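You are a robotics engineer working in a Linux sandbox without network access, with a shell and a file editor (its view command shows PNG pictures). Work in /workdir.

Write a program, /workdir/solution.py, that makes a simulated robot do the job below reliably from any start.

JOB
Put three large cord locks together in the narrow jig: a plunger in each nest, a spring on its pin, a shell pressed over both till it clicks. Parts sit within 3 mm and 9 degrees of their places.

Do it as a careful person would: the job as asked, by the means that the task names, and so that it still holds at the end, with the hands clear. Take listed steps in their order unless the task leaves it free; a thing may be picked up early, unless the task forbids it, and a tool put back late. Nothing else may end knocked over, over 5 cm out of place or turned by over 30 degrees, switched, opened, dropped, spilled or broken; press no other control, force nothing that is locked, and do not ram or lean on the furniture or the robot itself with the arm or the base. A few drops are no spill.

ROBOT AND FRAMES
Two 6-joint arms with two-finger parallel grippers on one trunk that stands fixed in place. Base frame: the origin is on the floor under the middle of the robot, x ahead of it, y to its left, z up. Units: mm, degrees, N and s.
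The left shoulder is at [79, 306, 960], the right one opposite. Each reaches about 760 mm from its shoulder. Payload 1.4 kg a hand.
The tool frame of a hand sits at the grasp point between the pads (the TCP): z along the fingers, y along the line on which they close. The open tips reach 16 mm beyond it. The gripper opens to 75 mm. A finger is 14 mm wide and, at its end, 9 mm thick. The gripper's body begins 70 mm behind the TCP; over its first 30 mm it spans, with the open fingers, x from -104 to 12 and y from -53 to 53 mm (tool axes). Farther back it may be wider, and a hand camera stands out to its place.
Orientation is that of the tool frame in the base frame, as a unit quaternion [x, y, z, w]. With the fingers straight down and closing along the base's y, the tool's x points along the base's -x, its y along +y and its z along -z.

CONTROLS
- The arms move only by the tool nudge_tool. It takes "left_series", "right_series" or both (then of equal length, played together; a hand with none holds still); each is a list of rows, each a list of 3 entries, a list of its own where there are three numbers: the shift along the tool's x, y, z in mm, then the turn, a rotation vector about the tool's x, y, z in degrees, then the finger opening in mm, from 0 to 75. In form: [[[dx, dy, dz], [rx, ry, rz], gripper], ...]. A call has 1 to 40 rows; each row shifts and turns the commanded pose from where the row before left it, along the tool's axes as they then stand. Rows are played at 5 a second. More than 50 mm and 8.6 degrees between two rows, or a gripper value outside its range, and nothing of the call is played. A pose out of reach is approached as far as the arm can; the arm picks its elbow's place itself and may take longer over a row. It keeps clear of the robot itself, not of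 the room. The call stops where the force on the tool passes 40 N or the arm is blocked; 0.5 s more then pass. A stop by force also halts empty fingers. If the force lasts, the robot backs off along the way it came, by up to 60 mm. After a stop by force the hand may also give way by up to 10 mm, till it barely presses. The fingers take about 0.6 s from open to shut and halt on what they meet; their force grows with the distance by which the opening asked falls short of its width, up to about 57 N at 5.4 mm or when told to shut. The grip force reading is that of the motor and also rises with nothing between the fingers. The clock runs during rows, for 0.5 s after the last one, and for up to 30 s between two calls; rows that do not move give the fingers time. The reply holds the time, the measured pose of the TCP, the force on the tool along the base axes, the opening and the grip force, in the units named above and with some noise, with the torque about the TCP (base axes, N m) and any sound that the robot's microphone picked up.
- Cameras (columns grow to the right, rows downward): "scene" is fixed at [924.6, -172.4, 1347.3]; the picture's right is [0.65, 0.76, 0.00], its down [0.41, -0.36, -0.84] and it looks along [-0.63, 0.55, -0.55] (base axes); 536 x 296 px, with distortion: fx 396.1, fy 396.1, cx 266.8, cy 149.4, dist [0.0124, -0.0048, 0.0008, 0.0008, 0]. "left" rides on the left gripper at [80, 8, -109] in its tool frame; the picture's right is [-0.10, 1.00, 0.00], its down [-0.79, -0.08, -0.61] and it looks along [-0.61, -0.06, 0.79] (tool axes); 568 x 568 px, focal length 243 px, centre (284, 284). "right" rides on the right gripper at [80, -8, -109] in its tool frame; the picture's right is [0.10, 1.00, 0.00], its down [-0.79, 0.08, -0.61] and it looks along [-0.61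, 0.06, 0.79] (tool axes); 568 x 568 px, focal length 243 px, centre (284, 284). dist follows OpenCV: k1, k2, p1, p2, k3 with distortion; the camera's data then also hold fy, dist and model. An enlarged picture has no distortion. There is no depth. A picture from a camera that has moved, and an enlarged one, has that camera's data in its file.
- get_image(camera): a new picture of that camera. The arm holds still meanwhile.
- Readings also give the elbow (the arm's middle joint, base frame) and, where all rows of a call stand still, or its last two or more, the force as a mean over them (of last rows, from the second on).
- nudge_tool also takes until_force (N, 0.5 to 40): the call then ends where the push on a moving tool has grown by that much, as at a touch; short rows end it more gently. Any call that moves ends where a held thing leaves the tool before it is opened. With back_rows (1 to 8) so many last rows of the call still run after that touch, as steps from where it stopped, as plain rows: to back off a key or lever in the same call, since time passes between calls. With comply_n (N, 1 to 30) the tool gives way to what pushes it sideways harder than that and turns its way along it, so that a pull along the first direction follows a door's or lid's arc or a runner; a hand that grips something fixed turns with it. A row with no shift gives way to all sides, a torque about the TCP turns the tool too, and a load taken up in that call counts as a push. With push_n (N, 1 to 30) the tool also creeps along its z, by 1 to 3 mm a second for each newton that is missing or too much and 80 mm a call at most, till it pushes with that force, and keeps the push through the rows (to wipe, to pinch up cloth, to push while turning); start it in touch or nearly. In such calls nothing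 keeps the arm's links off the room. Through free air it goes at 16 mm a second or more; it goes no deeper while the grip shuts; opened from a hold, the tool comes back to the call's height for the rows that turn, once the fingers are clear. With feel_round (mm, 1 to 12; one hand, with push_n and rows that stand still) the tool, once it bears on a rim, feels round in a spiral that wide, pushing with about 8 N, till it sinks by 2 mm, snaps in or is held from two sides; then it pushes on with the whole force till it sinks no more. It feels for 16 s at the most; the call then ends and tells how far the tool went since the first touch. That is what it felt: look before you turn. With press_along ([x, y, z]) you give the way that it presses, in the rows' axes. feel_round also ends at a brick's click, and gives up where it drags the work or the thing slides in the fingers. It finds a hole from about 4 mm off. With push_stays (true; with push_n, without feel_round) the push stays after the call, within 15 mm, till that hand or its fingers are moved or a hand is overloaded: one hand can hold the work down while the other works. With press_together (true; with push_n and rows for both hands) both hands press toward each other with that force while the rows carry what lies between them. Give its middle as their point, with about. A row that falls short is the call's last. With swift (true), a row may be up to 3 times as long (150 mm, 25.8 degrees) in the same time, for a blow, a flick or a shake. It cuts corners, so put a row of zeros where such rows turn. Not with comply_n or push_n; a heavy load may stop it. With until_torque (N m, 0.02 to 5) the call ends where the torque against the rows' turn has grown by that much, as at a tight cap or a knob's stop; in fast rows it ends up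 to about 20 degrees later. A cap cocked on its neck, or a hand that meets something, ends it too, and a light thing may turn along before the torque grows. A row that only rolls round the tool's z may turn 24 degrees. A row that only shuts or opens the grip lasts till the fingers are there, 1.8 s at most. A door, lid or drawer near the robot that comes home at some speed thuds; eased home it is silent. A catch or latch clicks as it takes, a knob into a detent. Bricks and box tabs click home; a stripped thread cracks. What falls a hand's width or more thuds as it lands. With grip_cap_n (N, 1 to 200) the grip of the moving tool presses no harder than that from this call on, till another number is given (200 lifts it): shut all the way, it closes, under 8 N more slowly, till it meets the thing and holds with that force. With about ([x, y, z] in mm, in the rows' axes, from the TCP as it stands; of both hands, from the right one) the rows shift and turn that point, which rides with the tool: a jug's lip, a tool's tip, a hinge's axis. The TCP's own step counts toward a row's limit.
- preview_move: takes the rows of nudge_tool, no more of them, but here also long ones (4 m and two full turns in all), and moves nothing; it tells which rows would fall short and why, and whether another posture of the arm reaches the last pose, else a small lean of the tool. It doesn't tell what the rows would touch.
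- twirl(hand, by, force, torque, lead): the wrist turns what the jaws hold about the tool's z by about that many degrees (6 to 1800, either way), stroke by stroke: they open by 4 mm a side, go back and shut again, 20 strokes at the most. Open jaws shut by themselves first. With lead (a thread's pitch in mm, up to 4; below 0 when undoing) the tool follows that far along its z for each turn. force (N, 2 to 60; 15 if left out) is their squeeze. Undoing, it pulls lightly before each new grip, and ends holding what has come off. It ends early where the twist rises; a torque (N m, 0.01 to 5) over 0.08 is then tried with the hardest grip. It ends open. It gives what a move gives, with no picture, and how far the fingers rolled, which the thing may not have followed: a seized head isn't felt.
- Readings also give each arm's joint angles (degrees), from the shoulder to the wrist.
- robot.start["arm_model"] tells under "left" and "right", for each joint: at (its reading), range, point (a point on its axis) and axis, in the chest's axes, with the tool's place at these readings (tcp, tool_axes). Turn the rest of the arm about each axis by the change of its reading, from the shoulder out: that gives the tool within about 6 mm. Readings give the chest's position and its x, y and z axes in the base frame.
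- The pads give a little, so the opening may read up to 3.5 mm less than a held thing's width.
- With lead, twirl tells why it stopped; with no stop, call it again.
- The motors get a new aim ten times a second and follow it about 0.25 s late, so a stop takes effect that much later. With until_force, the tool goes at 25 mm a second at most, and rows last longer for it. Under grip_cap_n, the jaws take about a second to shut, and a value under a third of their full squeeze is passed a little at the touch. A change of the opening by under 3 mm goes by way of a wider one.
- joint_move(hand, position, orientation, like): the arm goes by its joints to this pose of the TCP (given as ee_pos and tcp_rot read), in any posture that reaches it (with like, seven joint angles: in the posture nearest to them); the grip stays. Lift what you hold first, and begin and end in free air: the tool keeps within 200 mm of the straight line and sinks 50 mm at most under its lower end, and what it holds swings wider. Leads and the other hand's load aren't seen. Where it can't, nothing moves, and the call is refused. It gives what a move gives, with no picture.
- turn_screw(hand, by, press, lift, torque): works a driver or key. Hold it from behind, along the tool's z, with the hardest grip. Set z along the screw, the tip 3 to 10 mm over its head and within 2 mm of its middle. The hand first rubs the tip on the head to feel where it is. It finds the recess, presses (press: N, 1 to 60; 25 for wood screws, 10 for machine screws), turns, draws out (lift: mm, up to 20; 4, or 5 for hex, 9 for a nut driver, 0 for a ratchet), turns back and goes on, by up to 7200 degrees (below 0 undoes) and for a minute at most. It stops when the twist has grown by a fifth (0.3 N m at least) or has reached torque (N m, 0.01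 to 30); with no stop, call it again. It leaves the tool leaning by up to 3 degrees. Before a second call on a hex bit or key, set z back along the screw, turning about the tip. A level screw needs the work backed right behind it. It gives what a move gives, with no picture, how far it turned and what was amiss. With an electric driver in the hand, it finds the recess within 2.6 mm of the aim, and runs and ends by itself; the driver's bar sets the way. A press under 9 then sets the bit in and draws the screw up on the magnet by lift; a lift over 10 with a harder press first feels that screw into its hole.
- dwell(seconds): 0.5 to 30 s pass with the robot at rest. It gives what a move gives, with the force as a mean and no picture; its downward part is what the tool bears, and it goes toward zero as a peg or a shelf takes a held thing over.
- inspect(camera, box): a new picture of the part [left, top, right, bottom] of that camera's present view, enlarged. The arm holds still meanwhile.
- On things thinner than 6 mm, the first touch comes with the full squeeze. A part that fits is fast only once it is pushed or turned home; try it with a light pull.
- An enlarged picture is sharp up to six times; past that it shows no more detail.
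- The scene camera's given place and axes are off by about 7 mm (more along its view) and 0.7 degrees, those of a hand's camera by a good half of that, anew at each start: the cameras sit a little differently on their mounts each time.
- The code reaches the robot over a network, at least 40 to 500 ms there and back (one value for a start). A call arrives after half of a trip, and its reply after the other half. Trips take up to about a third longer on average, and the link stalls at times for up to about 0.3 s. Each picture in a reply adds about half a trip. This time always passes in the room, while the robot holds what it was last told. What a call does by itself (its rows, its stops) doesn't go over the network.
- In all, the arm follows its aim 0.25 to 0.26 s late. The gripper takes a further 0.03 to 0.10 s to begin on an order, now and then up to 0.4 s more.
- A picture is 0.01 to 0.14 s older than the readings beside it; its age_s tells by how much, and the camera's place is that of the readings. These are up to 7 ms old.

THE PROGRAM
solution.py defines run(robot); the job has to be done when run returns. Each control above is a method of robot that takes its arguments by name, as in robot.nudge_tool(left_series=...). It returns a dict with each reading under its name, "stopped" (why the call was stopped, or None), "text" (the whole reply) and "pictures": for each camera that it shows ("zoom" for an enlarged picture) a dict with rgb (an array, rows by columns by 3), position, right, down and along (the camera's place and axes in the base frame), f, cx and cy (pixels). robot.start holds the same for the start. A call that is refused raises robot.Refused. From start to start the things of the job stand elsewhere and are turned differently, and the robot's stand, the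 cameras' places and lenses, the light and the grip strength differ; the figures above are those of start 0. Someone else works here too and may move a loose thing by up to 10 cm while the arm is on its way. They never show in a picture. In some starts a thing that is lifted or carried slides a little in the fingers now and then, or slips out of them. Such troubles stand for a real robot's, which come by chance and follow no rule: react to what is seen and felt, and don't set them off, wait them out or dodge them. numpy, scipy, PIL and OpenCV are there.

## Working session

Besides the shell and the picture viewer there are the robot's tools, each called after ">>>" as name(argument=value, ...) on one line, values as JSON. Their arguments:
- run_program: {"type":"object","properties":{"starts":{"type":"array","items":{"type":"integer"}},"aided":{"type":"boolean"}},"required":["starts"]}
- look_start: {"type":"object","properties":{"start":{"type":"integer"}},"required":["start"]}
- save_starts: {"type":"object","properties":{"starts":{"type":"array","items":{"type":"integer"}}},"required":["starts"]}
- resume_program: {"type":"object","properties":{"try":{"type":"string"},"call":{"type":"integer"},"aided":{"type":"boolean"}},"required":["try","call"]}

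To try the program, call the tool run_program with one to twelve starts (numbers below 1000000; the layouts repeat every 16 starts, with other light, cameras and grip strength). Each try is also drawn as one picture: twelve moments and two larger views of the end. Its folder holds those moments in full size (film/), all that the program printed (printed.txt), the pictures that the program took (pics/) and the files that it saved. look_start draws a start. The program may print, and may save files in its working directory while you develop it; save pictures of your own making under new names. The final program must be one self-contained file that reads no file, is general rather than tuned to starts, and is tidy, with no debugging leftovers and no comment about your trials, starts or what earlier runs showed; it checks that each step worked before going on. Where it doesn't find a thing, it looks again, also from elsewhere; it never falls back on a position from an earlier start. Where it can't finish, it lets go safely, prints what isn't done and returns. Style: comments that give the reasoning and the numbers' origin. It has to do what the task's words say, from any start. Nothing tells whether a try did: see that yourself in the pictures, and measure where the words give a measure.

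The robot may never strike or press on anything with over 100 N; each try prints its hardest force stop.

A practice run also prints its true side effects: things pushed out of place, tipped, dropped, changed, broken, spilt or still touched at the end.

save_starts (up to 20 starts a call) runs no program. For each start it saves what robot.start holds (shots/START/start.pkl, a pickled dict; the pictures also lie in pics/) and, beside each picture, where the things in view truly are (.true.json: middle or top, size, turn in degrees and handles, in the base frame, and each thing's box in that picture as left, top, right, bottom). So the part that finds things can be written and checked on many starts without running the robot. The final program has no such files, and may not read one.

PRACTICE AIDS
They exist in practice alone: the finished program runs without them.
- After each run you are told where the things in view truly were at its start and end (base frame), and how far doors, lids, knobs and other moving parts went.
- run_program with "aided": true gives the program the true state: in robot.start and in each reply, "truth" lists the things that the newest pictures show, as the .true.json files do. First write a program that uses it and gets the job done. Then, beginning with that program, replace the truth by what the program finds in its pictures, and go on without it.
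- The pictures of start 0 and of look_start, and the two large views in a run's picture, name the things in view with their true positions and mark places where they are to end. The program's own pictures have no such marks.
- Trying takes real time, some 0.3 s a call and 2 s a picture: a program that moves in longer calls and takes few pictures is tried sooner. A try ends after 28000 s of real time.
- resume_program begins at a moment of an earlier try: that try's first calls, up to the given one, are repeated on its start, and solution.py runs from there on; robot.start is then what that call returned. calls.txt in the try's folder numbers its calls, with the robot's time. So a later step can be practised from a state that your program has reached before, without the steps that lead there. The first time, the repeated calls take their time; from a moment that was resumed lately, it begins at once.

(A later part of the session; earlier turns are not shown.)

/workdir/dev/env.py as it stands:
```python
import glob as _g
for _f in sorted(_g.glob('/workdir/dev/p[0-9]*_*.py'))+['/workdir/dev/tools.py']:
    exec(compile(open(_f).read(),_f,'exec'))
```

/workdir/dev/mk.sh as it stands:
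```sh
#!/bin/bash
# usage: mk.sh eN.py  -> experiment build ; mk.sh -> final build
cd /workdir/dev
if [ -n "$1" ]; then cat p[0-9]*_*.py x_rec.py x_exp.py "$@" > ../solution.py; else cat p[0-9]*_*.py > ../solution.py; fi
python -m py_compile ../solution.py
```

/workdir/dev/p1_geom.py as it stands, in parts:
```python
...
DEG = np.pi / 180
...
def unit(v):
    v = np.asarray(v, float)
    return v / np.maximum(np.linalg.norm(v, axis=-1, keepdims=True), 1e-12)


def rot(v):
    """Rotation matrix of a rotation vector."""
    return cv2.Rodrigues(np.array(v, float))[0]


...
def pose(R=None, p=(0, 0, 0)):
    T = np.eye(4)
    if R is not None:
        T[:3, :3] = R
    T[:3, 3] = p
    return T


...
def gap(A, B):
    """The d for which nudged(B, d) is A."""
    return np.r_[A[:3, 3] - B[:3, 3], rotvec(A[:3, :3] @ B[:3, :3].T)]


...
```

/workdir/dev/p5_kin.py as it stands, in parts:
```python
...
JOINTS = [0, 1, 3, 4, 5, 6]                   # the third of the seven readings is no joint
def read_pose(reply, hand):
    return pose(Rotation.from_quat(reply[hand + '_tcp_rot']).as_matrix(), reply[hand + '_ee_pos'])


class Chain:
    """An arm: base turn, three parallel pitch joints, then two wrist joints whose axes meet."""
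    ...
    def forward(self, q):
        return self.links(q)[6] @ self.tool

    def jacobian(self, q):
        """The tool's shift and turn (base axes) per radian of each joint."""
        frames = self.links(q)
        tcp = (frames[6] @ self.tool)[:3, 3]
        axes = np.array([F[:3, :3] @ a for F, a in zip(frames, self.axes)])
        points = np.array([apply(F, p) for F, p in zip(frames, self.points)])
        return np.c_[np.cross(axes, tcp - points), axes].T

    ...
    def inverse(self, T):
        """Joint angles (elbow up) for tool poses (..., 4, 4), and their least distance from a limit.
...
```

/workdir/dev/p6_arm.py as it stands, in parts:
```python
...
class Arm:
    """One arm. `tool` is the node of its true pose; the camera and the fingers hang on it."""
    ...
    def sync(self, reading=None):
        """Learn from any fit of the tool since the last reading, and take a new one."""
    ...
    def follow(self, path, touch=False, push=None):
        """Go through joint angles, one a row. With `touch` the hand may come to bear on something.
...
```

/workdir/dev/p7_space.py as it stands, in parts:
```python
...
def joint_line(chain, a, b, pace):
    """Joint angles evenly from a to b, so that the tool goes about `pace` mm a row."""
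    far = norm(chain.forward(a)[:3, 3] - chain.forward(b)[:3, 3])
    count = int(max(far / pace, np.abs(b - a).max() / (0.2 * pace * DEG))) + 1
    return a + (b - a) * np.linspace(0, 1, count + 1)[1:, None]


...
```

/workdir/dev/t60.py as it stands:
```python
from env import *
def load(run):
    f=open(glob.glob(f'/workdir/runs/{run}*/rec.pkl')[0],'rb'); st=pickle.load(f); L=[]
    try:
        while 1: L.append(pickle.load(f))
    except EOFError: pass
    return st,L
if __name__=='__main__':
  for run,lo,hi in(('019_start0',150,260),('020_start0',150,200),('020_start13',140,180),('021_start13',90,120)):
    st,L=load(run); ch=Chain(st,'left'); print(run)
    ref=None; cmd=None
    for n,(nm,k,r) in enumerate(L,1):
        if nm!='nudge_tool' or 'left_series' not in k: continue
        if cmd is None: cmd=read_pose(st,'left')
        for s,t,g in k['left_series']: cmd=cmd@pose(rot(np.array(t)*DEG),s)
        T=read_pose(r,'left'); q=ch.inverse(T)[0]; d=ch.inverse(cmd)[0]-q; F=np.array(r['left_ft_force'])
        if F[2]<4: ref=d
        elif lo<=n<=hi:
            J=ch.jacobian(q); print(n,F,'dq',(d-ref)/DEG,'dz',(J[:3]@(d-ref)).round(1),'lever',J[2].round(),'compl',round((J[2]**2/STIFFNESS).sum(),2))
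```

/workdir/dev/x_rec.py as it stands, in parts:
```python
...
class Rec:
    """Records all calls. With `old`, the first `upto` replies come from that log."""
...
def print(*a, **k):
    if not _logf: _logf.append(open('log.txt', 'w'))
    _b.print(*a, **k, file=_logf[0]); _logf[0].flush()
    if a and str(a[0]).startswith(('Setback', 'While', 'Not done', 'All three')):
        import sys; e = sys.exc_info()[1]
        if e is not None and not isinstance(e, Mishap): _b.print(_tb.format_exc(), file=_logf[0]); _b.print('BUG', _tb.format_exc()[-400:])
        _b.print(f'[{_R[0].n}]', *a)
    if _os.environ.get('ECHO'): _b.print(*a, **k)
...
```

```bash
cd /workdir/dev; cat > t63.py <<'E'
from env import *
import sys
run=sys.argv[1]; lo,hi=int(sys.argv[2]),int(sys.argv[3]); hand=sys.argv[4] if len(sys.argv)>4 else 'left'
st,L=pickle.load(open(f'slim_{run}.pkl','rb')); ch=Chain(st,hand)
last=read_pose(st,hand)
np.set_printoptions(precision=2,suppress=True,linewidth=250,formatter={'float':lambda v:f'{v:6.2f}'})
acc=np.zeros(6)
for n,(nm,k,r) in enumerate(L,1):
    if nm!='nudge_tool' or hand+'_series' not in k: continue
    cmd=last; q0=ch.inverse(last)[0]
    for s,t,g in k[hand+'_series']: cmd=cmd@pose(rot(np.array(t)*DEG),s)
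    T=read_pose(r,hand); q=ch.inverse(T)[0]; c=ch.inverse(cmd)[0]
    W=np.r_[r[hand+'_ft_force'],np.array(r[hand+'_ft_torque'])*1000]; tau=ch.jacobian(q).T@W
    if lo<=n<=hi:
        acc+=c-q
        print(n,len(k[hand+'_series']),'dc',(c-q0)/DEG,'dq',(q-q0)/DEG,'lag',acc/DEG,'dx',gap(T,cmd)[:3], 'F',W[:3].round(1),W[3:]/1000)
    last=T
    if n==hi or n==hi-1 or n==hi-2: print(q/DEG)
E
OMP_NUM_THREADS=1 python t63.py 022_start8 612 708 | sed 's/  */ /g'
```

```text
615 6 dc [ 0.35 -0.38 4.02 -5.10 1.91 -0.02] dq [ 0.55 -0.20 3.22 -3.36 1.52 -0.20] lag [ -0.20 -0.18 0.80 -1.74 0.40 0.17] dx [ -4.68 -1.36 0.37] F [ 0.30 -0.10 2.00] [ -0.01 0.10 0.01]
618 4 dc [ 0.06 4.37 -9.06 7.06 -1.05 -0.02] dq [ -0.04 4.49 -9.17 6.31 -0.46 0.07] lag [ -0.09 -0.30 0.91 -0.99 -0.19 0.08] dx [ 4.10 1.25 0.28] F [ -9.50 3.40 0.40] [ 0.05 0.04 0.07]
621 4 dc [ -0.25 -3.59 7.63 -5.55 0.01 -0.01] dq [ -0.21 -3.43 6.84 -4.19 -0.09 -0.16] lag [ -0.13 -0.47 1.70 -2.36 -0.09 0.24] dx [ -2.35 0.35 1.08] F [ -2.80 0.80 2.50] [ 0.08 0.06 0.06]
624 4 dc [ -0.05 -0.87 2.02 -1.71 0.00 -0.01] dq [ -0.11 -0.82 2.76 -2.56 -0.05 -0.02] lag [ -0.07 -0.52 0.96 -1.51 -0.04 0.26] dx [ 0.06 0.44 -3.64] F [ 2.90 -1.60 0.20] [ 0.05 0.06 0.07]
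627 4 dc [ -0.05 -0.19 0.30 -0.28 -0.00 1.60] dq [ -0.02 -0.19 0.23 0.01 -0.03 0.78] lag [ -0.10 -0.52 1.03 -1.80 -0.00 1.07] dx [ -0.52 0.40 0.01] F [ 3.70 -1.80 1.10] [ 0.10 0.05 -0.01]
630 4 dc [ 0.02 0.23 -0.75 0.55 -0.00 -0.00] dq [ -0.01 0.05 -0.76 0.11 0.02 0.10] lag [ -0.07 -0.33 1.04 -1.37 -0.02 0.97] dx [ 2.18 -0.50 2.50] F [ -8.00 2.30 1.20] [ 0.06 -0.04 0.02]
633 5 dc [ -0.01 0.52 1.13 -1.51 -0.01 -0.01] dq [ -0.03 0.48 0.88 -0.89 -0.08 0.15] lag [ -0.05 -0.30 1.28 -1.99 0.05 0.81] dx [ -1.26 0.37 0.88] F [ 1.30 -0.60 2.50] [ 0.03 0.04 0.00]
636 5 dc [ 0.44 -0.51 -0.82 1.36 0.00 -1.63] dq [ 0.41 -0.56 -0.43 1.02 -0.02 -0.92] lag [ -0.02 -0.25 0.90 -1.65 0.07 0.10] dx [ -0.54 -0.06 -1.25] F [ 0.50 0.50 1.60] [ 0.04 0.07 0.05]
639 4 dc [ -0.02 0.12 -0.28 0.17 -0.00 -0.00] dq [ 0.06 0.50 -1.35 0.97 0.16 0.06] lag [ -0.10 -0.63 1.96 -2.45 -0.09 0.04] dx [ 0.43 -0.62 1.18] F [ -0.60 0.70 2.30] [ 0.06 0.04 0.03]
642 4 dc [ -0.44 -0.16 0.47 -0.40 0.00 -0.00] dq [ -0.39 -0.35 1.63 -1.59 0.02 0.01] lag [ -0.15 -0.44 0.80 -1.26 -0.11 0.03] dx [ -0.24 -0.39 -3.15] F [ 7.60 -2.90 0.90] [ 0.06 0.08 0.02]
645 6 dc [ 0.00 -1.31 -2.77 4.35 -0.00 0.01] dq [ -0.05 -0.73 -2.69 3.64 -0.14 -0.04] lag [ -0.09 -1.02 0.72 -0.55 0.04 0.07] dx [ 1.27 -0.33 -5.14] F [ 1.10 -0.40 -3.20] [ -0.03 -0.11 0.05]
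651 6 dc [ 0.49 1.08 2.73 -4.53 -0.00 -0.02] dq [ 0.46 0.45 2.14 -3.23 0.01 0.05] lag [ -0.06 -0.39 1.31 -1.85 0.03 0.00] dx [ -0.77 0.62 7.85] F [ -0.50 1.00 2.30] [ 0.05 0.06 0.07]
654 4 dc [ -0.45 0.73 -1.19 1.10 -0.01 0.00] dq [ -0.45 0.77 -0.52 0.99 -0.14 -0.13] lag [ -0.06 -0.43 0.64 -1.74 0.16 0.13] dx [ -2.58 0.81 -4.10] F [ 3.30 -0.90 -0.50] [ 0.07 0.06 0.06]
657 4 dc [ 0.00 -0.02 -0.26 -0.02 0.00 -0.00] dq [ 0.02 -0.03 -0.73 0.16 0.10 -0.04] lag [ -0.08 -0.42 1.12 -1.92 0.06 0.17] dx [ 1.41 -0.49 2.59] F [ 2.00 -1.60 1.70] [ 0.01 0.10 0.05]
660 5 dc [ 0.42 0.69 0.61 -1.14 -0.01 -0.00] dq [ 0.53 0.19 1.51 -2.56 0.14 -0.01] lag [ -0.18 0.09 0.21 -0.49 -0.09 0.17] dx [ 2.34 -1.68 1.79] F [ 1.80 0.60 2.30] [ -0.05 -0.02 0.03]
663 5 dc [ -0.48 -0.58 -0.68 1.75 -0.01 0.00] dq [ -0.50 0.09 -2.27 3.18 -0.13 -0.04] lag [ -0.16 -0.58 1.81 -1.93 0.04 0.22] dx [ -0.23 -0.03 0.60] F [ -2.40 0.60 2.40] [ -0.01 0.01 0.05]
666 4 dc [ -0.01 -0.26 0.79 -0.56 -0.00 -0.00] dq [ 0.01 0.13 0.26 0.08 0.01 0.01] lag [ -0.19 -0.98 2.34 -2.57 0.03 0.21] dx [ -1.11 0.24 -1.70] F [ -1.90 1.80 2.00] [ 0.02 0.09 0.06]
669 4 dc [ -0.06 -0.13 0.26 -0.29 -0.00 -0.00] dq [ -0.13 -0.41 1.58 -1.78 -0.06 -0.04] lag [ -0.12 -0.70 1.02 -1.08 0.09 0.24] dx [ 0.85 0.23 -2.77] F [ 6.30 -2.30 -0.20] [ 0.01 0.02 0.03]
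672 4 dc [ 0.43 0.08 -0.45 0.44 -0.00 -0.00] dq [ 0.36 -0.27 -0.44 0.69 0.09 -0.03] lag [ -0.05 -0.35 1.01 -1.33 -0.01 0.28] dx [ 0.28 1.00 3.04] F [ -7.10 3.40 0.90] [ -0.01 0.00 0.03]
675 5 dc [ 0.13 0.86 0.21 -0.86 -0.01 -0.00] dq [ 0.14 0.71 0.15 -1.92 -0.00 -0.12] lag [ -0.06 -0.20 1.07 -0.26 -0.01 0.39] dx [ 4.54 -1.94 3.41] F [ 6.70 -1.80 5.70] [ 0.03 0.13 0.01]
678 5 dc [ -0.94 0.56 -3.04 3.09 -1.32 0.01] dq [ -0.78 1.05 -3.66 4.32 -0.90 -0.03] lag [ -0.22 -0.69 1.69 -1.49 -0.42 0.44] dx [ -3.27 0.85 -3.16] F [-11.60 4.40 0.00] [ 0.02 -0.05 -0.01]
681 4 dc [ 0.69 0.20 -0.47 0.62 1.68 1.70] dq [ 0.59 -0.01 0.42 0.14 0.69 1.20] lag [ -0.11 -0.48 0.80 -1.01 0.57 0.94] dx [ -1.88 -0.77 -2.18] F [ 8.40 -2.90 2.60] [ 0.04 0.03 -0.04]
684 4 dc [ -0.43 -0.09 -0.09 -0.02 -0.00 -0.00] dq [ -0.43 -0.06 -0.59 0.45 0.02 0.06] lag [ -0.11 -0.51 1.30 -1.48 0.54 0.87] dx [ 0.25 -0.03 1.99] F [-11.50 4.30 0.20] [ 0.00 -0.01 -0.03]
687 5 dc [ 0.51 -0.05 2.24 -2.49 -0.00 -1.74] dq [ 0.39 -0.24 2.50 -2.32 -0.00 -0.88] lag [ 0.01 -0.32 1.04 -1.65 0.54 0.02] dx [ -1.25 1.20 0.13] F [ -0.20 0.20 2.50] [ -0.05 0.10 0.03]
690 4 dc [ 0.02 -0.12 0.51 -0.71 0.00 0.00] dq [ 0.06 0.30 0.34 -0.63 0.12 -0.08] lag [ -0.03 -0.74 1.21 -1.73 0.42 0.10] dx [ -0.56 0.23 -3.33] F [ 3.70 -0.60 -0.10] [ -0.01 0.10 0.06]
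693 4 dc [ 0.03 -0.12 0.05 -0.08 -0.00 -0.00] dq [ -0.01 -0.36 -0.01 -0.12 -0.03 -0.05] lag [ 0.01 -0.49 1.27 -1.68 0.45 0.15] dx [ 1.16 -0.07 2.80] F [ -6.40 2.80 0.70] [ -0.05 0.05 0.00]
696 4 dc [ 0.02 0.57 0.33 -0.78 0.00 0.00] dq [ -0.01 0.64 0.01 -0.52 -0.03 -0.12] lag [ 0.04 -0.57 1.59 -1.95 0.48 0.27] dx [ 0.36 0.18 0.75] F [ -0.20 0.50 2.80] [ -0.01 0.11 0.02]
699 5 dc [ 0.02 -0.56 -0.20 0.71 -0.00 -0.01] dq [ 0.12 -0.25 -0.72 0.86 0.04 0.01] lag [ -0.06 -0.88 2.10 -2.10 0.43 0.25] dx [ 0.49 -1.21 -0.34] F [ -5.60 2.60 1.50] [ -0.02 0.05 0.02]
702 4 dc [ 0.34 5.22 -10.90 8.46 1.35 -0.03] dq [ 0.34 4.46 -9.72 5.98 0.93 0.02] lag [ -0.06 -0.12 0.93 0.38 0.86 0.20] dx [ 5.95 -3.98 4.18] F [ 7.70 -2.70 5.50] [ 0.02 0.13 0.02]
705 6 dc [ 0.23 -5.12 8.46 -5.63 0.60 0.02] dq [ 0.21 -5.01 8.45 -3.44 0.87 -0.01] lag [ -0.04 -0.23 0.94 -1.82 0.59 0.23] dx [ -7.83 4.52 -4.24] F [ -1.90 1.10 1.90] [ 0.00 0.05 0.00]
708 5 dc [ -0.03 -0.99 -3.05 4.33 -0.02 -0.03] dq [ 0.01 -0.56 -2.29 2.76 -0.01 -0.09] lag [ -0.08 -0.66 0.18 -0.25 0.59 0.29] dx [ 1.96 -1.25 -6.48] F [ 3.90 -0.80 -3.60] [ -0.08 -0.03 0.01]
[ 23.69 63.29 42.64 45.83 81.43 -21.56]
```

```bash
cd /workdir/dev; cat > t64.py <<'E'
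from env import *
import sys
run=sys.argv[1]; lo,hi=int(sys.argv[2]),int(sys.argv[3]); hand=sys.argv[4] if len(sys.argv)>4 else 'left'
st,L=pickle.load(open(f'slim_{run}.pkl','rb')); ch=Chain(st,hand)
np.set_printoptions(precision=2,suppress=True,linewidth=250,formatter={'float':lambda v:f'{v:6.2f}'})
print(L[614][2])
E=[]
for n,(nm,k,r) in enumerate(L,1):
    if nm!='nudge_tool': continue
    T=read_pose(r,hand); q=ch.inverse(T)[0]; qa=np.array(r[hand+'_joint angles'])[JOINTS]
    if lo<=n<=hi: print(n,qa,q/DEG-qa,gap(ch.forward(qa*DEG),T)[:3]); E.append(q/DEG-qa)
print(np.std(E,0),np.mean(E,0))
E
OMP_NUM_THREADS=1 python t64.py 022_start8 612 708 | sed 's/  */ /g' | cut -c1-1800
```

```text
{'stopped': None, 'text': "time: 829.1\nleft_ee_pos: [595.2, 57.9, 823.8]\nleft_tcp_rot: [0.384, 0.884, -0.085, 0.253]\nleft_ft_force: [0.3, -0.1, 2.0]\nleft_ft_torque: [-0.01, 0.1, 0.01]\nleft_width: 11.8\nleft_grip_force: 30.2\nleft_joint angles: [23.2, 62.4, 0.0, 47.8, 40.2, 80.4, -21.2]\nleft_elbow: [294.9, 198.7, 1081.7]\nright_ee_pos: [215.1, -115.0, 1060.1]\nright_tcp_rot: [-0.414, 0.899, 0.055, 0.132]\nright_ft_force: [0.1, -0.2, 0.5]\nright_ft_torque: [0.01, 0.0, -0.01]\nright_width: 45.0\nright_grip_force: 0.1\nright_joint angles: [50.4, -9.4, 0.0, 94.0, 78.9, 90.8, 0.7]\nright_elbow: [44.3, -317.9, 1218.5]\nleft joints allow a turn about the tool's z of: [90.0, -140.0]\nchest position: [0.0, -0.1, 960.1]\nchest axes: [[1.0, 0.0, 0.0], [0.0, 1.0, 0.0], [0.0, 0.0, 1.0]]", 'time': 829.1, 'left_ee_pos': [595.2, 57.9, 823.8], 'left_tcp_rot': [0.384, 0.884, -0.085, 0.253], 'left_ft_force': [0.3, -0.1, 2.0], 'left_ft_torque': [-0.01, 0.1, 0.01], 'left_width': 11.8, 'left_grip_force': 30.2, 'left_joint angles': [23.2, 62.4, 0.0, 47.8, 40.2, 80.4, -21.2], 'left_elbow': [294.9, 198.7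, 1081.7], 'right_ee_pos': [215.1, -115.0, 1060.1], 'right_tcp_rot': [-0.414, 0.899, 0.055, 0.132], 'right_ft_force': [0.1, -0.2, 0.5], 'right_ft_torque': [0.01, 0.0, -0.01], 'right_width': 45.0, 'right_grip_force': 0.1, 'right_joint angles': [50.4, -9.4, 0.0, 94.0, 78.9, 90.8, 0.7], 'right_elbow': [44.3, -317.9, 1218.5], "left joints allow a turn about the tool's z of": [90.0, -140.0], 'chest position': [0.0, -0.1, 960.1], 'chest axes': [[1.0, 0.0, 0.0], [0.0, 1.0, 0.0], [0.0, 0.0, 1.0]], 'truth': [{'name': 'large lock plunger', 'centre': [502.0, 156.0, 770.0], 'size': [31.0, 6.0, 24.0], 'yaw': -45.0, 'tilt': 0, 'foot_top_z': [758.0, 782.0]}, {'name': 'large lock spring', 'centre': [453.0,
615 [ 23.20 62.40 47.80 40.20 80.40 -21.20] [ -0.04 -0.15 0.48 -0.30 0.01 -0.06] [ 0.35 -0.66 0.91]
618 [ 23.10 66.80 39.00 46.30 80.00 -21.30] [ 0.01 -0.06 0.11 -0.09 -0.06 0.10] [ 0.17 0.38 -0.08]
621 [ 22.90 63.30 46.00 42.00 79.90 -21.30] [ 0.00 0.02 -0.05 0.02 -0.05 -0.06] [ -0.04 0.19 -0.12]
624 [ 22.80 62.50 48.60 39.60 79.80 -21.40] [ -0.01 0.00 0.11 -0.14 0.00 0.02] [ -0.04 -0.02 0.46]
627 [ 22.80 62.30 49.00 39.40 79.80 -20.50] [ -0.03 0.01 -0.06 0.08 -0.03 -0.10] [ -0.04 -0.19 -0.12]
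630 [ 22.80 62.30 48.30 39.50 79.80 -20.50] [ -0.04 0.06 -0.12 0.09 -0.01 0.00] [ -0.17 -0.27 0.00]
633 [ 22.80 62.90 48.90 38.80 79.80 -20.30] [ -0.07 -0.06 0.16 -0.10 -0.09 -0.05] [ 0.02 -0.44 0.18]
636 [ 23.20 62.40 48.40 39.80 79.80 -21.20] [ -0.06 -0.12 0.23 -0.08 -0.11 -0.06] [ 0.28 -0.40 0.01]
639 [ 23.20 62.70 47.50 40.50 79.80 -21.20] [ 0.01 0.08 -0.22 0.19 0.05 -0.01] [ -0.01 -0.02 -0.13]
642 [ 22.80 62.50 48.70 39.20 79.80 -21.20] [ 0.01 -0.07 0.22 -0.10 0.07 0.00] [ 0.40 -0.17 0.45]
645 [ 22.80 61.70 46.20 42.80 79.80 -21.20] [ -0.04 0.00 0.03 -0.06 -0.08 -0.04] [ -0.14 -0.11 0.12]
651 [ 23.20 62.10 48.40 39.50 79.80 -21.20] [ 0.02 0.05 -0.04 0.01 -0.07 0.02] [ 0.24 0.45 0.32]
654 [ 22.80 62.90 47.90 40.40 79.70 -21.30] [ -0.03 0.02 -0.05 0.11 -0.11 -0.01] [ 0.26 -0.05 0.04]
657 [ 22.80 62.80 47.10 40.60 79.70 -21.30] [ -0.01 0.09 0.01 0.06 -0.01 -0.05] [ 0.48 -0.24 1.08]
660 [ 23.30 63.20 48.40 38.20 79.80 -21.30] [ 0.02 -0.12 0.23 -0.10 0.03 -0.06] [ 0.38 -0.03 0.02]
663 [ 22.90 63.30 46.10 41.40 79.70 -21.40] [ -0.08 -0.13 0.26 -0.11 0.00 -0.00] [ 0.07 -0.85 0.09]
666 [ 22.90 63.30 46.60 41.40 79.70 -21.40] [ -0.06 0.00 0.02 -0.03 0.01 0.01] [ -0.28 -0.58 0.10]
669 [ 22.70 62.90 48.20 39.50 79.70 -21.40] [ 0.00 -0.00 -0.00 0.09 -0.05 -0.03] [ 0.40 0.07 0.08]
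672 [ 23.10 62.60 47.70 40.30 79.70 -21.40] [ -0.03 0.03 0.06 -0.02 0.04 -0.06] [ 0.03 -0.49 0.61]
675 [ 23.20 63.40 47.80 38.50 79.70 -21.60] [ 0.01 -0.06 0.11 -0.15 0.04 0.02] [ -0.19 0.09 -0.18]
678 [ 22.40 64.40 44.20 42.70 78.80 -21.50] [ 0.03 -0.01 0.05 -0.03 0.03 -0.12] [ 0.12 0.12 0.16]
681 [ 23.00 64.30 44.70 42.70 79.60 -20.40] [ 0.02 0.08 -0.03 0.11 -0.08 -0.02] [ 0.67 0.17 0.76]
684 [ 22.60 64.40 43.90 43.40 79.60 -20.40] [ -0.02 -0.09 0.18 -0.14 -0.06 0.04] [ 0.08 0.03 0.02]
687 [ 23.00 64.00 46.60 40.90 79.60 -21.20] [ -0.03 0.07 -0.02 0.04 -0.06 -0.04] [ 0.21 -0.19 0.69]
690 [ 23.00 64.40 46.90 40.30 79.60 -21.30] [ 0.04 -0.02 0.02 0.01 0.06 -0.02] [ 0.18 0.16 -0.07]
693 [ 23.00 64.10 46.80 40.30 79.60 -21.30] [ 0.02 -0.09 0.12 -0.11 0.03 -0.07] [ -0.08 0.18 -0.32]
696 [ 23.10 64.70 46.90 39.70 79.60 -21.50] [ -0.08 -0.04 0.02 -0.03 0.00 0.01] [ -0.44 -0.71 -0.31]
699 [ 23.10 64.30 46.50 40.30 79.60 -21.50] [ 0.03 0.11 -0.29 0.22 0.04 0.02] [ -0.01 0.31 -0.27]
702 [ 23.50 68.90 36.40 46.50 80.60 -21.50] [ -0.03 -0.03 0.08 0.01 -0.03 0.04] [ 0.24 -0.26 0.16]
705 [ 23.70 64.10 44.40 43.40 81.40 -21.50] [ -0.02 -0.24 0.53 -0.33 0.04 0.03] [ 0.31 -0.42 0.21]
708 [ 23.70 63.10 43.00 45.50 81.40 -21.50] [ -0.01 0.19 -0.36 0.33 0.03 -0.06] [ 0.14 -0.25 0.29]
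[ 0.03 0.09 0.18 0.14 0.05 0.05] [ -0.01 -0.02 0.06 -0.02 -0.01 -0.02]
```

```bash
cd /workdir/dev; cat > e21.py <<'E'
def run(robot):
    R = _R[0] = Rec(robot); arm = Arm(R, 'left'); ch = arm.chain; marks = []
    def go(deg):
        arm.follow(joint_line(ch, arm.q, np.array(deg) * DEG, 25))
    def rows(tag, moves, n=1):
        for _ in range(n):
            Rm = state['R']
            rs = [[(Rm.T @ np.array(m[:3], float)).tolist(), (Rm.T @ np.array(m[3:] or [0, 0, 0], float)).tolist(), 40] for m in moves]
            r = R.nudge_tool(left_series=rs); marks.append((R.n, tag))
    state = {}
    for posture in ([10, 52, 44, 52, 85, -10], [10, 30, 85, 45, 85, -10]):
        go(posture)
        state['R'] = arm.read[:3, :3]
        out = unit((arm.read[:3, 3] - ch.points[0]) * [1, 1, 0]); side = np.cross(Z, out); O = [0, 0, 0]
        print('at', arm.read[:3, 3], arm.q / DEG)
        def v(a): return list(a)
        rows('down', [v(-4 * Z), v(-4 * Z), O])
        rows('zero', [O], 6)
        for _ in range(2): R.dwell(seconds=3); marks.append((R.n, 'dwell'))
        rows('out', [v(0.3 * out)], 14); rows('in', [v(-0.3 * out)], 14)
        rows('zdn', [v(-0.4 * Z)], 10)
        rows('wig', [v(11 * Z), v(-8 * Z), v(-3 * Z), O], 8)
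        rows('wigp', [v(11 * Z), O, O, v(-8 * Z), v(-3 * Z), O], 8)
        rows('big', [v(20 * Z), O, v(-5 * Z), v(-5 * Z), v(-5 * Z), v(-5 * Z), O], 8)
        rows('slow', [v(12 * Z), O, v(-6 * Z)] + [v(-1 * Z)] * 6 + [O], 8)
        rows('fast', [v(20 * Z), O, O, v(-20 * Z), O], 8)
        rows('diag', [v(12 * Z - 6 * out + 6 * side), O, O, v(-6 * Z + 3 * out - 3 * side), v(-6 * Z + 3 * out - 3 * side), O], 8)
        rows('pitch', [O + v(0.15 * side)], 12)
        r = R.nudge_tool(left_series=[[O, O, 40]]); arm.sync(read_pose(r, 'left')); arm.rest = arm.q
    _pk.dump(marks, open('marks.pkl', 'wb'))
E
./mk.sh e21.py; python - <<'E'
exec(open('/workdir/dev/env.py').read())
st,L=pickle.load(open('/workdir/dev/slim_022_start8.pkl','rb')); ch=Chain(st,'left')
for p in ([10, 52, 44, 52, 85, -10], [10, 30, 85, 45, 85, -10]):
    T=ch.forward(np.array(p)*DEG); print(T[:3,3],T[:3,2])
E
```

```text
[618.79 194.37 929.99] [ 0.5  -0.18 -0.84]
[493.01 216.54 898.96] [ 0.32 -0.14 -0.94]
```

>>> run_program(starts=[8])

```text
start 8: the program ran to its end; ended at 284 s after 218 calls; force stops 0; side effects: none; picture: runs/023_start8/film.png
truly, at the start (base frame, mm): large lock plunger middle [542.0, 24.0, 761.0], turned -58.0 degrees; large lock spring middle [316.0, 4.0, 748.0], turned -157.0 degrees; large lock plunger middle [621.0, -148.0, 752.0], turned -105.0 degrees; large lock plunger middle [395.0, 184.0, 752.0], turned 48.0 degrees; large lock shell middle [354.0, 122.0, 754.0], turned 153.0 degrees; large lock shell middle [618.0, -66.0, 754.0], turned -66.0 degrees; large lock shell middle [409.0, -73.0, 754.0], turned 113.0 degrees; buckle socket half middle [206.0, 258.0, 746.0], turned -43.0 degrees; buckle prong half middle [140.0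, 191.0, 746.0], turned -53.0 degrees; lock parts board middle [473.0, 12.0, 756.0], turned -49.0 degrees; leaflet middle [679.0, 263.0, 873.0], turned -31.0 degrees
truly, at the end (base frame, mm): large lock plunger middle [542.0, 24.0, 761.0], turned -58.0 degrees; large lock spring middle [316.0, 4.0, 748.0], turned -157.0 degrees; large lock plunger middle [621.0, -148.0, 752.0], turned -105.0 degrees; large lock plunger middle [395.0, 184.0, 752.0], turned 48.0 degrees; large lock shell middle [354.0, 122.0, 754.0], turned 153.0 degrees; large lock shell middle [618.0, -66.0, 754.0], turned -66.0 degrees; large lock shell middle [409.0, -73.0, 754.0], turned 113.0 degrees; leaflet middle [679.0, 263.0, 873.0], turned -31.0 degrees; lock parts board middle [473.0, 12.0, 756.0], turned -49.0 degrees; buckle socket half middle [206.0, 258.0, 746.0], turned -43.0 degrees; buckle prong half middle [140.0, 191.0, 746.0], turned -53.0 degrees; buckle socket half middle [141.0, 324.0, 746.0], turned -37.0 degrees; leaflet middle [342.0, 590.0, 873.0], turned -45.0 degrees
```

```bash
cd /workdir/dev; cat > t65.py <<'E'
from t60 import *
import sys
run=sys.argv[1]; st,L=load(run); ch=Chain(st,'left'); marks=pickle.load(open(glob.glob(f'/workdir/runs/{run}*/marks.pkl')[0],'rb'))
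np.set_printoptions(precision=2,suppress=True,linewidth=250,formatter={'float':lambda v:f'{v:5.1f}'})
lt=None
for n,tag in marks:
    r=L[n-1][2]; p=np.array(r['left_ee_pos']); qa=np.array(r['left_joint angles'])[JOINTS]
    if tag=='down': p0=p; out=unit((p-ch.points[0])*[1,1,0]); B=np.array([out,np.cross(Z,out),Z])
    print(n,f'{tag:6s}' if tag!=lt else '      ',B@(p-p0),qa,B@r['left_ft_force'],f"{(B@r['left_ft_torque'])[1]:.2f}",round(r['time']-L[n-2][2]['time'],1)); lt=tag
E
OMP_NUM_THREADS=1 python t65.py 023_start8 | head -110
```

```text
2 down   [  0.0   0.0   0.0] [ 10.0  52.7  45.2  50.4  84.1  -9.9] [ 10.0   0.2   1.4] 0.06 1.3
3 zero   [  1.0  -0.0   0.5] [ 10.0  52.7  45.2  50.1  84.0  -9.9] [  5.6   0.3  -1.2] 0.05 0.7
4        [  1.0  -0.0   0.6] [ 10.0  52.7  45.2  50.1  84.0  -9.9] [  5.4   0.3  -0.3] 0.10 0.8
5        [  1.0  -0.0   0.6] [ 10.0  52.7  45.2  50.1  84.0  -9.9] [  5.2  -0.0  -0.9] 0.07 0.7
6        [  1.0  -0.0   0.7] [ 10.0  52.7  45.2  50.1  84.0  -9.9] [  4.8   0.3   0.9] 0.08 0.8
7        [  1.1   0.0   0.8] [ 10.0  52.7  45.2  50.1  84.0  -9.9] [  5.2  -0.5   0.2] 0.08 0.8
8        [  1.1   0.0   0.8] [ 10.0  52.7  45.2  50.1  84.0  -9.9] [  4.8  -0.5  -0.7] 0.07 0.7
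9 dwell  [  1.2  -0.2   1.2] [ 10.0  52.6  45.2  50.1  84.0 -10.0] [  4.7   0.6   0.7] 0.10 3.6
10        [  1.3  -0.3   1.5] [ 10.0  52.6  45.2  50.1  84.0 -10.0] [  4.2  -0.8  -1.1] 0.08 3.5
11 out    [  1.3  -0.6   1.4] [ 10.0  52.6  45.1  50.1  84.0 -10.0] [ -4.6   0.0  -2.2] 0.09 0.8
12        [  1.4  -0.5   1.5] [ 10.0  52.6  45.1  50.1  84.0 -10.0] [ -4.3  -0.0  -2.0] 0.10 0.7
13        [  3.4   0.0   4.6] [ 10.0  52.7  44.5  50.1  84.0 -10.0] [-10.2  -0.3  -1.9] 0.06 0.8
14        [  3.5   0.1   4.6] [ 10.0  52.7  44.5  50.1  84.0 -10.0] [-10.0  -0.6  -3.2] 0.02 0.7
15        [  5.3   0.0   5.6] [  9.9  53.0  43.9  50.0  84.0 -10.0] [-11.4  -0.5  -2.0] 0.01 0.8
16        [  5.5  -0.1   5.5] [  9.9  53.0  43.9  50.0  84.0 -10.0] [-11.0  -1.4  -2.0] 0.03 0.7
17        [  5.5  -0.1   5.5] [  9.9  53.0  43.9  50.0  84.0 -10.0] [-10.7  -1.1  -1.8] -0.03 0.8
18        [  5.6  -0.0   5.5] [  9.9  53.0  43.9  50.0  84.0 -10.0] [-11.1  -0.1  -2.5] 0.01 0.7
19        [  6.6   0.3   5.4] [  9.9  53.3  43.5  50.0  84.0 -10.0] [-12.8  -0.1  -2.1] -0.01 0.8
20        [  7.0  -0.1   5.6] [ 10.0  53.3  43.3  50.0  84.0 -10.0] [-12.3  -0.1  -2.0] -0.06 0.7
21        [  7.1  -0.0   5.6] [ 10.0  53.3  43.3  50.0  84.0 -10.0] [-10.8  -0.7  -2.1] -0.01 0.8
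22        [  9.1   0.7   6.7] [  9.9  53.7  42.6  50.1  84.0 -10.0] [-11.9  -0.5  -1.8] -0.08 0.7
23        [  9.0   0.7   6.7] [  9.9  53.7  42.6  50.1  84.0 -10.0] [-12.6  -0.1  -2.5] -0.06 0.9
24        [  9.7   0.2   6.6] [  9.9  54.0  42.1  50.3  84.0 -10.0] [-12.8  -0.1  -3.0] -0.07 0.8
25 in     [  9.6   0.2   6.6] [  9.9  54.0  42.1  50.3  84.0 -10.0] [-11.4  -0.4  -2.5] -0.06 0.7
26        [  9.7   0.2   6.6] [  9.9  54.0  42.0  50.4  84.0 -10.0] [-10.7  -0.7  -2.7] -0.05 0.8
27        [  7.1   0.2   2.4] [ 10.0  53.9  42.9  50.4  84.0 -10.0] [  8.3  -0.4   1.3] -0.04 0.7
28        [  6.9   0.2   2.3] [ 10.0  53.9  42.9  50.4  84.0 -10.0] [  9.1   0.3   1.0] -0.02 0.8
29        [  6.9   0.2   2.3] [ 10.0  53.9  42.9  50.4  84.0 -10.0] [  8.5   0.2   1.5] 0.02 0.7
30        [  6.9   0.2   2.3] [ 10.0  53.9  42.9  50.4  84.0 -10.0] [  7.5   0.6   1.4] 0.02 0.8
31        [  5.3   0.1   0.1] [  9.9  53.8  43.4  50.4  84.0 -10.0] [ 11.9   0.9   2.6] 0.04 0.7
32        [  5.3   0.1   0.3] [  9.9  53.8  43.4  50.4  84.0 -10.0] [ 10.6   0.0  -0.2] 0.05 0.8
33        [  5.3   0.1   0.4] [  9.9  53.8  43.4  50.4  84.0 -10.0] [ 10.2   1.0   0.1] 0.03 0.7
34        [  2.5   0.4   0.2] [  9.9  53.3  44.2  50.4  84.0 -10.0] [ 12.7   1.1   1.9] 0.09 0.8
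35        [  2.5   0.4   0.2] [  9.9  53.3  44.2  50.4  84.0 -10.0] [ 11.7  -0.2   1.5] 0.08 0.7
36        [  2.5   0.4   0.2] [  9.9  53.2  44.3  50.4  84.0 -10.0] [ 10.9   0.9   2.3] 0.08 0.8
37        [  1.6  -0.6  -0.1] [ 10.0  53.0  44.8  50.2  84.0 -10.0] [ 13.3  -0.9   2.6] 0.08 0.7
38        [  1.6  -0.6  -0.1] [ 10.0  53.0  44.8  50.2  84.0 -10.0] [ 11.6  -0.8   2.2] 0.09 0.9
39 zdn    [  1.6  -0.6   0.0] [ 10.0  53.0  44.8  50.2  84.0 -10.0] [ 12.0   0.6   0.9] 0.08 0.8
40        [  1.1  -0.1  -1.0] [ 10.0  52.9  45.1  50.0  84.0 -10.0] [ 13.0   0.3   1.6] 0.09 0.7
41        [  1.3  -0.2  -0.9] [ 10.0  52.9  45.1  50.0  84.0 -10.0] [ 12.8   0.8   2.2] 0.10 0.8
42        [  1.3  -0.5  -1.1] [ 10.0  52.9  45.2  49.9  84.0 -10.0] [ 11.2   0.4   0.5] 0.07 0.9
43        [  1.2  -1.0  -1.3] [ 10.0  52.8  45.5  49.7  84.0 -10.0] [  8.9   0.5   1.7] 0.08 0.8
44        [  1.2  -1.0  -1.3] [ 10.0  52.8  45.5  49.7  84.0 -10.0] [  8.6  -0.3   1.5] 0.12 0.8
45        [  0.9  -0.8  -3.0] [ 10.0  52.7  46.0  49.4  84.0 -10.0] [ 11.9   0.9   1.1] 0.09 0.7
46        [  1.2  -0.8  -2.7] [ 10.0  52.7  46.0  49.3  84.0 -10.0] [ 12.2   0.0   2.0] 0.10 0.7
47        [  1.1   0.1  -3.0] [  9.9  52.7  46.0  49.3  84.0 -10.0] [  5.7   0.5  -0.6] 0.10 0.8
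48        [  1.2  -0.4  -2.9] [ 10.0  52.7  46.0  49.3  84.0 -10.0] [  4.7   1.1  -0.6] 0.08 0.7
49 wig    [  1.7  -0.3  -1.8] [ 10.0  52.7  45.8  49.3  84.0 -10.0] [  8.9   1.3   1.6] 0.08 1.4
50        [  1.8  -0.4  -1.6] [ 10.0  52.7  45.8  49.3  84.0 -10.0] [  9.6   0.5   2.2] 0.06 1.3
51        [  1.6  -0.4  -1.5] [ 10.0  52.6  45.8  49.4  83.9 -10.0] [  8.8   0.2   1.2] 0.06 1.4
52        [  1.9  -0.4   0.0] [ 10.0  52.7  45.5  49.5  83.9 -10.0] [  7.5  -0.6   2.8] 0.06 1.3
53        [  2.0  -0.4   0.0] [ 10.0  52.7  45.5  49.5  83.9 -10.0] [  7.7   0.1   2.2] 0.09 1.4
54        [  1.8  -0.9  -0.9] [ 10.0  52.6  45.7  49.4  83.9 -10.0] [  7.8   0.3   1.5] 0.07 1.3
55        [  1.9  -0.8  -0.5] [ 10.0  52.6  45.6  49.5  83.9 -10.0] [  6.8   0.1   1.8] 0.05 1.4
56        [  2.5  -0.6   0.6] [ 10.0  52.7  45.4  49.5  83.9 -10.0] [  3.8   0.1   2.8] 0.06 1.3
57 wigp   [  1.9  -0.8   0.2] [ 10.0  52.7  45.3  49.6  83.9 -10.0] [  6.9   0.3   1.1] 0.12 1.8
58        [  1.9  -0.4  -0.8] [ 10.0  52.7  45.5  49.6  83.9 -10.0] [  7.5   0.5   1.4] 0.06 1.7
59        [  2.2  -1.3   0.0] [ 10.1  52.7  45.3  49.6  83.9 -10.0] [  6.2   0.3   1.8] 0.08 1.8
60        [  2.0  -1.4  -1.5] [ 10.1  52.9  45.3  49.7  83.9 -10.0] [  9.0   0.1   2.6] 0.14 1.7
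61        [  2.6  -0.8  -0.2] [ 10.0  52.9  45.0  49.8  83.9 -10.0] [  7.8   1.2   1.6] 0.10 1.8
62        [  2.3  -0.7  -0.6] [ 10.0  52.9  45.1  49.7  83.9 -10.0] [  9.0  -0.8   2.3] 0.07 1.7
63        [  2.8  -0.8   0.2] [ 10.0  53.1  44.7  50.0  83.9 -10.0] [  6.5  -0.2   2.1] 0.08 1.8
64        [  2.2  -0.5  -2.7] [ 10.0  53.2  45.0  49.8  83.9 -10.0] [ 11.7   0.2   1.5] 0.05 1.7
65 big    [  2.2  -1.2  -3.6] [ 10.0  53.2  45.2  49.7  83.9 -10.0] [ 13.0  -0.3   1.4] 0.09 2.0
66        [  1.9  -1.3  -3.6] [ 10.0  53.1  45.3  49.6  83.9 -10.0] [ 13.2   0.4   1.3] 0.10 2.0
67        [  2.1  -1.3  -3.2] [ 10.0  53.2  45.1  49.7  83.9 -10.0] [ 12.0   1.0   2.0] 0.06 1.9
68        [  1.8  -1.8  -3.4] [ 10.1  53.2  45.1  49.8  83.9 -10.0] [  7.6   1.1   0.6] 0.11 2.0
69        [  2.3  -2.2  -3.0] [ 10.1  53.2  45.1  49.8  83.9 -10.0] [ 12.8   0.9   0.7] 0.13 1.9
70        [  2.1  -1.5  -3.3] [ 10.1  53.1  45.2  49.7  83.9 -10.0] [ 12.9  -0.2   1.3] 0.11 2.0
71        [  2.5  -1.7  -2.5] [ 10.1  53.2  44.9  49.9  83.9 -10.0] [ 12.2   0.5   2.3] 0.08 1.9
72        [  2.6  -2.0  -2.2] [ 10.1  53.3  44.7  50.0  83.9 -10.0] [ 13.1   0.7   1.5] 0.09 2.0
73 slow   [  2.1  -1.6  -1.9] [ 10.1  53.0  45.2  49.7  83.9 -10.0] [ 10.9  -0.3   1.1] 0.09 2.6
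74        [  1.9  -2.5  -0.9] [ 10.2  53.0  45.0  49.9  83.9 -10.0] [ 10.9   0.8   2.3] 0.06 2.5
75        [  2.6  -2.3   0.0] [ 10.2  53.0  44.8  49.9  83.9 -10.0] [  7.9   0.6   1.2] 0.09 2.5
76        [  2.9  -2.3   1.4] [ 10.2  53.1  44.4  50.2  83.9 -10.0] [  7.0   0.6   1.8] 0.11 2.6
77        [  2.0  -2.4   0.1] [ 10.2  53.1  44.7  50.2  83.9 -10.0] [ -2.6  -0.7  -2.5] 0.08 2.6
78        [  2.9  -2.1   2.3] [ 10.1  53.0  44.2  50.3  83.9 -10.0] [  6.8   0.1   1.9] 0.09 2.5
79        [  2.2  -2.4   1.1] [ 10.2  53.0  44.5  50.3  83.9 -10.0] [  9.5   1.0   1.5] 0.11 2.6
80        [  2.6  -2.4   2.5] [ 10.2  53.1  44.1  50.6  83.9 -10.0] [ -0.6  -0.5  -0.5] 0.09 2.6
81 fast   [  2.0  -2.8  -0.3] [ 10.2  53.4  44.0  50.7  83.9 -10.0] [ 12.6  -0.0   1.2] 0.06 1.5
82        [  1.3  -2.6  -0.1] [ 10.2  53.2  44.4  50.6  83.9 -10.0] [ 11.1   0.5   2.4] 0.08 1.6
83        [  2.0  -2.7   0.0] [ 10.2  53.4  43.9  50.8  83.9 -10.0] [ 13.2  -0.1   0.7] 0.10 1.5
84        [  0.2  -2.8  -0.6] [ 10.2  52.8  45.2  50.2  83.9 -10.0] [ 11.9   0.3   2.5] 0.08 1.6
85        [  1.2  -2.7   0.1] [ 10.2  53.2  44.4  50.6  83.9 -10.0] [ 12.3   1.3   2.0] 0.07 1.6
86        [  1.4  -3.0   0.1] [ 10.2  53.2  44.2  50.7  83.9 -10.0] [ 12.8  -0.1   1.7] 0.09 1.5
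87        [  1.7  -2.8   0.2] [ 10.2  53.2  44.2  50.6  83.9 -10.0] [ 10.4  -0.2   1.8] 0.07 1.6
88        [  1.6  -2.1   0.2] [ 10.2  53.3  44.2  50.7  83.9 -10.0] [ 13.1   0.8   1.9] 0.11 1.5
89 diag   [  2.4  -2.6   5.2] [ 10.2  52.8  44.2  50.5  83.8 -10.0] [-12.1  -0.2  -1.6] 0.09 1.8
90        [  1.6  -2.8   5.7] [ 10.2  52.5  44.6  50.5  83.8 -10.0] [-11.3   0.4  -1.8] 0.07 1.7
91        [  1.7  -3.3   5.5] [ 10.2  52.5  44.5  50.5  83.8 -10.0] [-11.8   0.2  -2.8] 0.07 1.8
92        [  2.1  -2.5   5.8] [ 10.2  52.6  44.4  50.5  83.8 -10.0] [-11.5   0.2  -1.8] 0.09 1.7
93        [  1.8  -2.6   5.5] [ 10.2  52.7  44.3  50.6  83.8 -10.0] [-11.8  -0.0  -2.4] 0.09 1.8
94        [  1.5  -2.9   5.1] [ 10.2  52.3  45.1  50.1  83.8 -10.0] [  3.1  -0.6   2.2] 0.07 1.7
95        [  2.1  -3.1   5.5] [ 10.2  52.6  44.4  50.4  83.8 -10.0] [-12.2  -0.3  -1.8] 0.05 1.8
96        [  1.1  -2.7   5.2] [ 10.2  52.3  44.9  50.3  83.8 -10.0] [-11.0   0.2  -2.4] 0.10 1.7
97 pitch  [  1.1  -2.7   5.3] [ 10.2  52.3  44.9  50.3  83.8 -10.0] [-11.0   0.6  -1.8] 0.10 0.8
98        [  1.2  -2.7   5.3] [ 10.2  52.4  44.9  50.3  83.8 -10.0] [-10.6   0.2  -1.2] 0.09 0.7
99        [  6.3  -4.1   6.9] [ 10.3  53.2  43.1  50.4  83.8 -10.0] [-11.8  -0.2  -2.4] -0.06 0.8
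100        [  6.2  -3.2   6.7] [ 10.2  53.3  43.1  50.5  83.8 -10.0] [-12.1   0.0  -2.5] -0.04 0.7
101        [  6.2  -3.2   6.7] [ 10.2  53.3  43.1  50.5  83.8 -10.0] [-11.2  -0.3  -1.7] -0.07 0.8
102        [  6.1  -4.2   7.3] [ 10.3  54.1  41.4  51.7  83.9 -10.0] [-11.3  -0.7  -2.5] -0.06 1.1
103        [  5.8  -3.9   7.2] [ 10.3  54.1  41.4  51.8  83.8 -10.0] [ -5.1   1.0  -0.9] -0.08 0.7
104        [  5.8  -3.9   7.1] [ 10.3  54.1  41.4  51.8  83.8 -10.0] [ -5.7   0.6  -1.0] -0.03 0.8
105        [  6.6  -4.5   7.3] [ 10.4  55.2  39.2  53.3  83.9 -10.0] [ -6.3  -1.1  -1.1] -0.06 0.8
106        [  5.8  -4.0   6.0] [ 10.3  55.1  39.4  53.3  83.8 -10.0] [ -8.0  -0.7  -1.9] -0.09 0.8
107        [  5.7  -4.0   6.6] [ 10.3  55.2  39.2  53.5  83.8 -10.0] [-11.0  -0.9  -2.6] -0.05 0.7
108        [  5.7  -4.0   6.6] [ 10.3  55.2  39.2  53.5  83.8 -10.0] [-10.5  -0.3  -2.6] -0.06 0.8
111 down   [  0.0   0.0   0.0] [ 10.0  30.3  84.6  46.0  85.7 -10.0] [  0.6  -0.3   2.4] 0.08 1.2
112 zero   [  0.3   0.1  -0.1] [  9.9  30.3  84.6  45.9  85.7 -10.0] [  0.3  -1.3   2.3] 0.04 0.7
113        [  0.2   0.0  -0.2] [  9.9  30.3  84.6  45.9  85.7 -10.0] [  0.1  -0.5   1.4] 0.10 0.8
```

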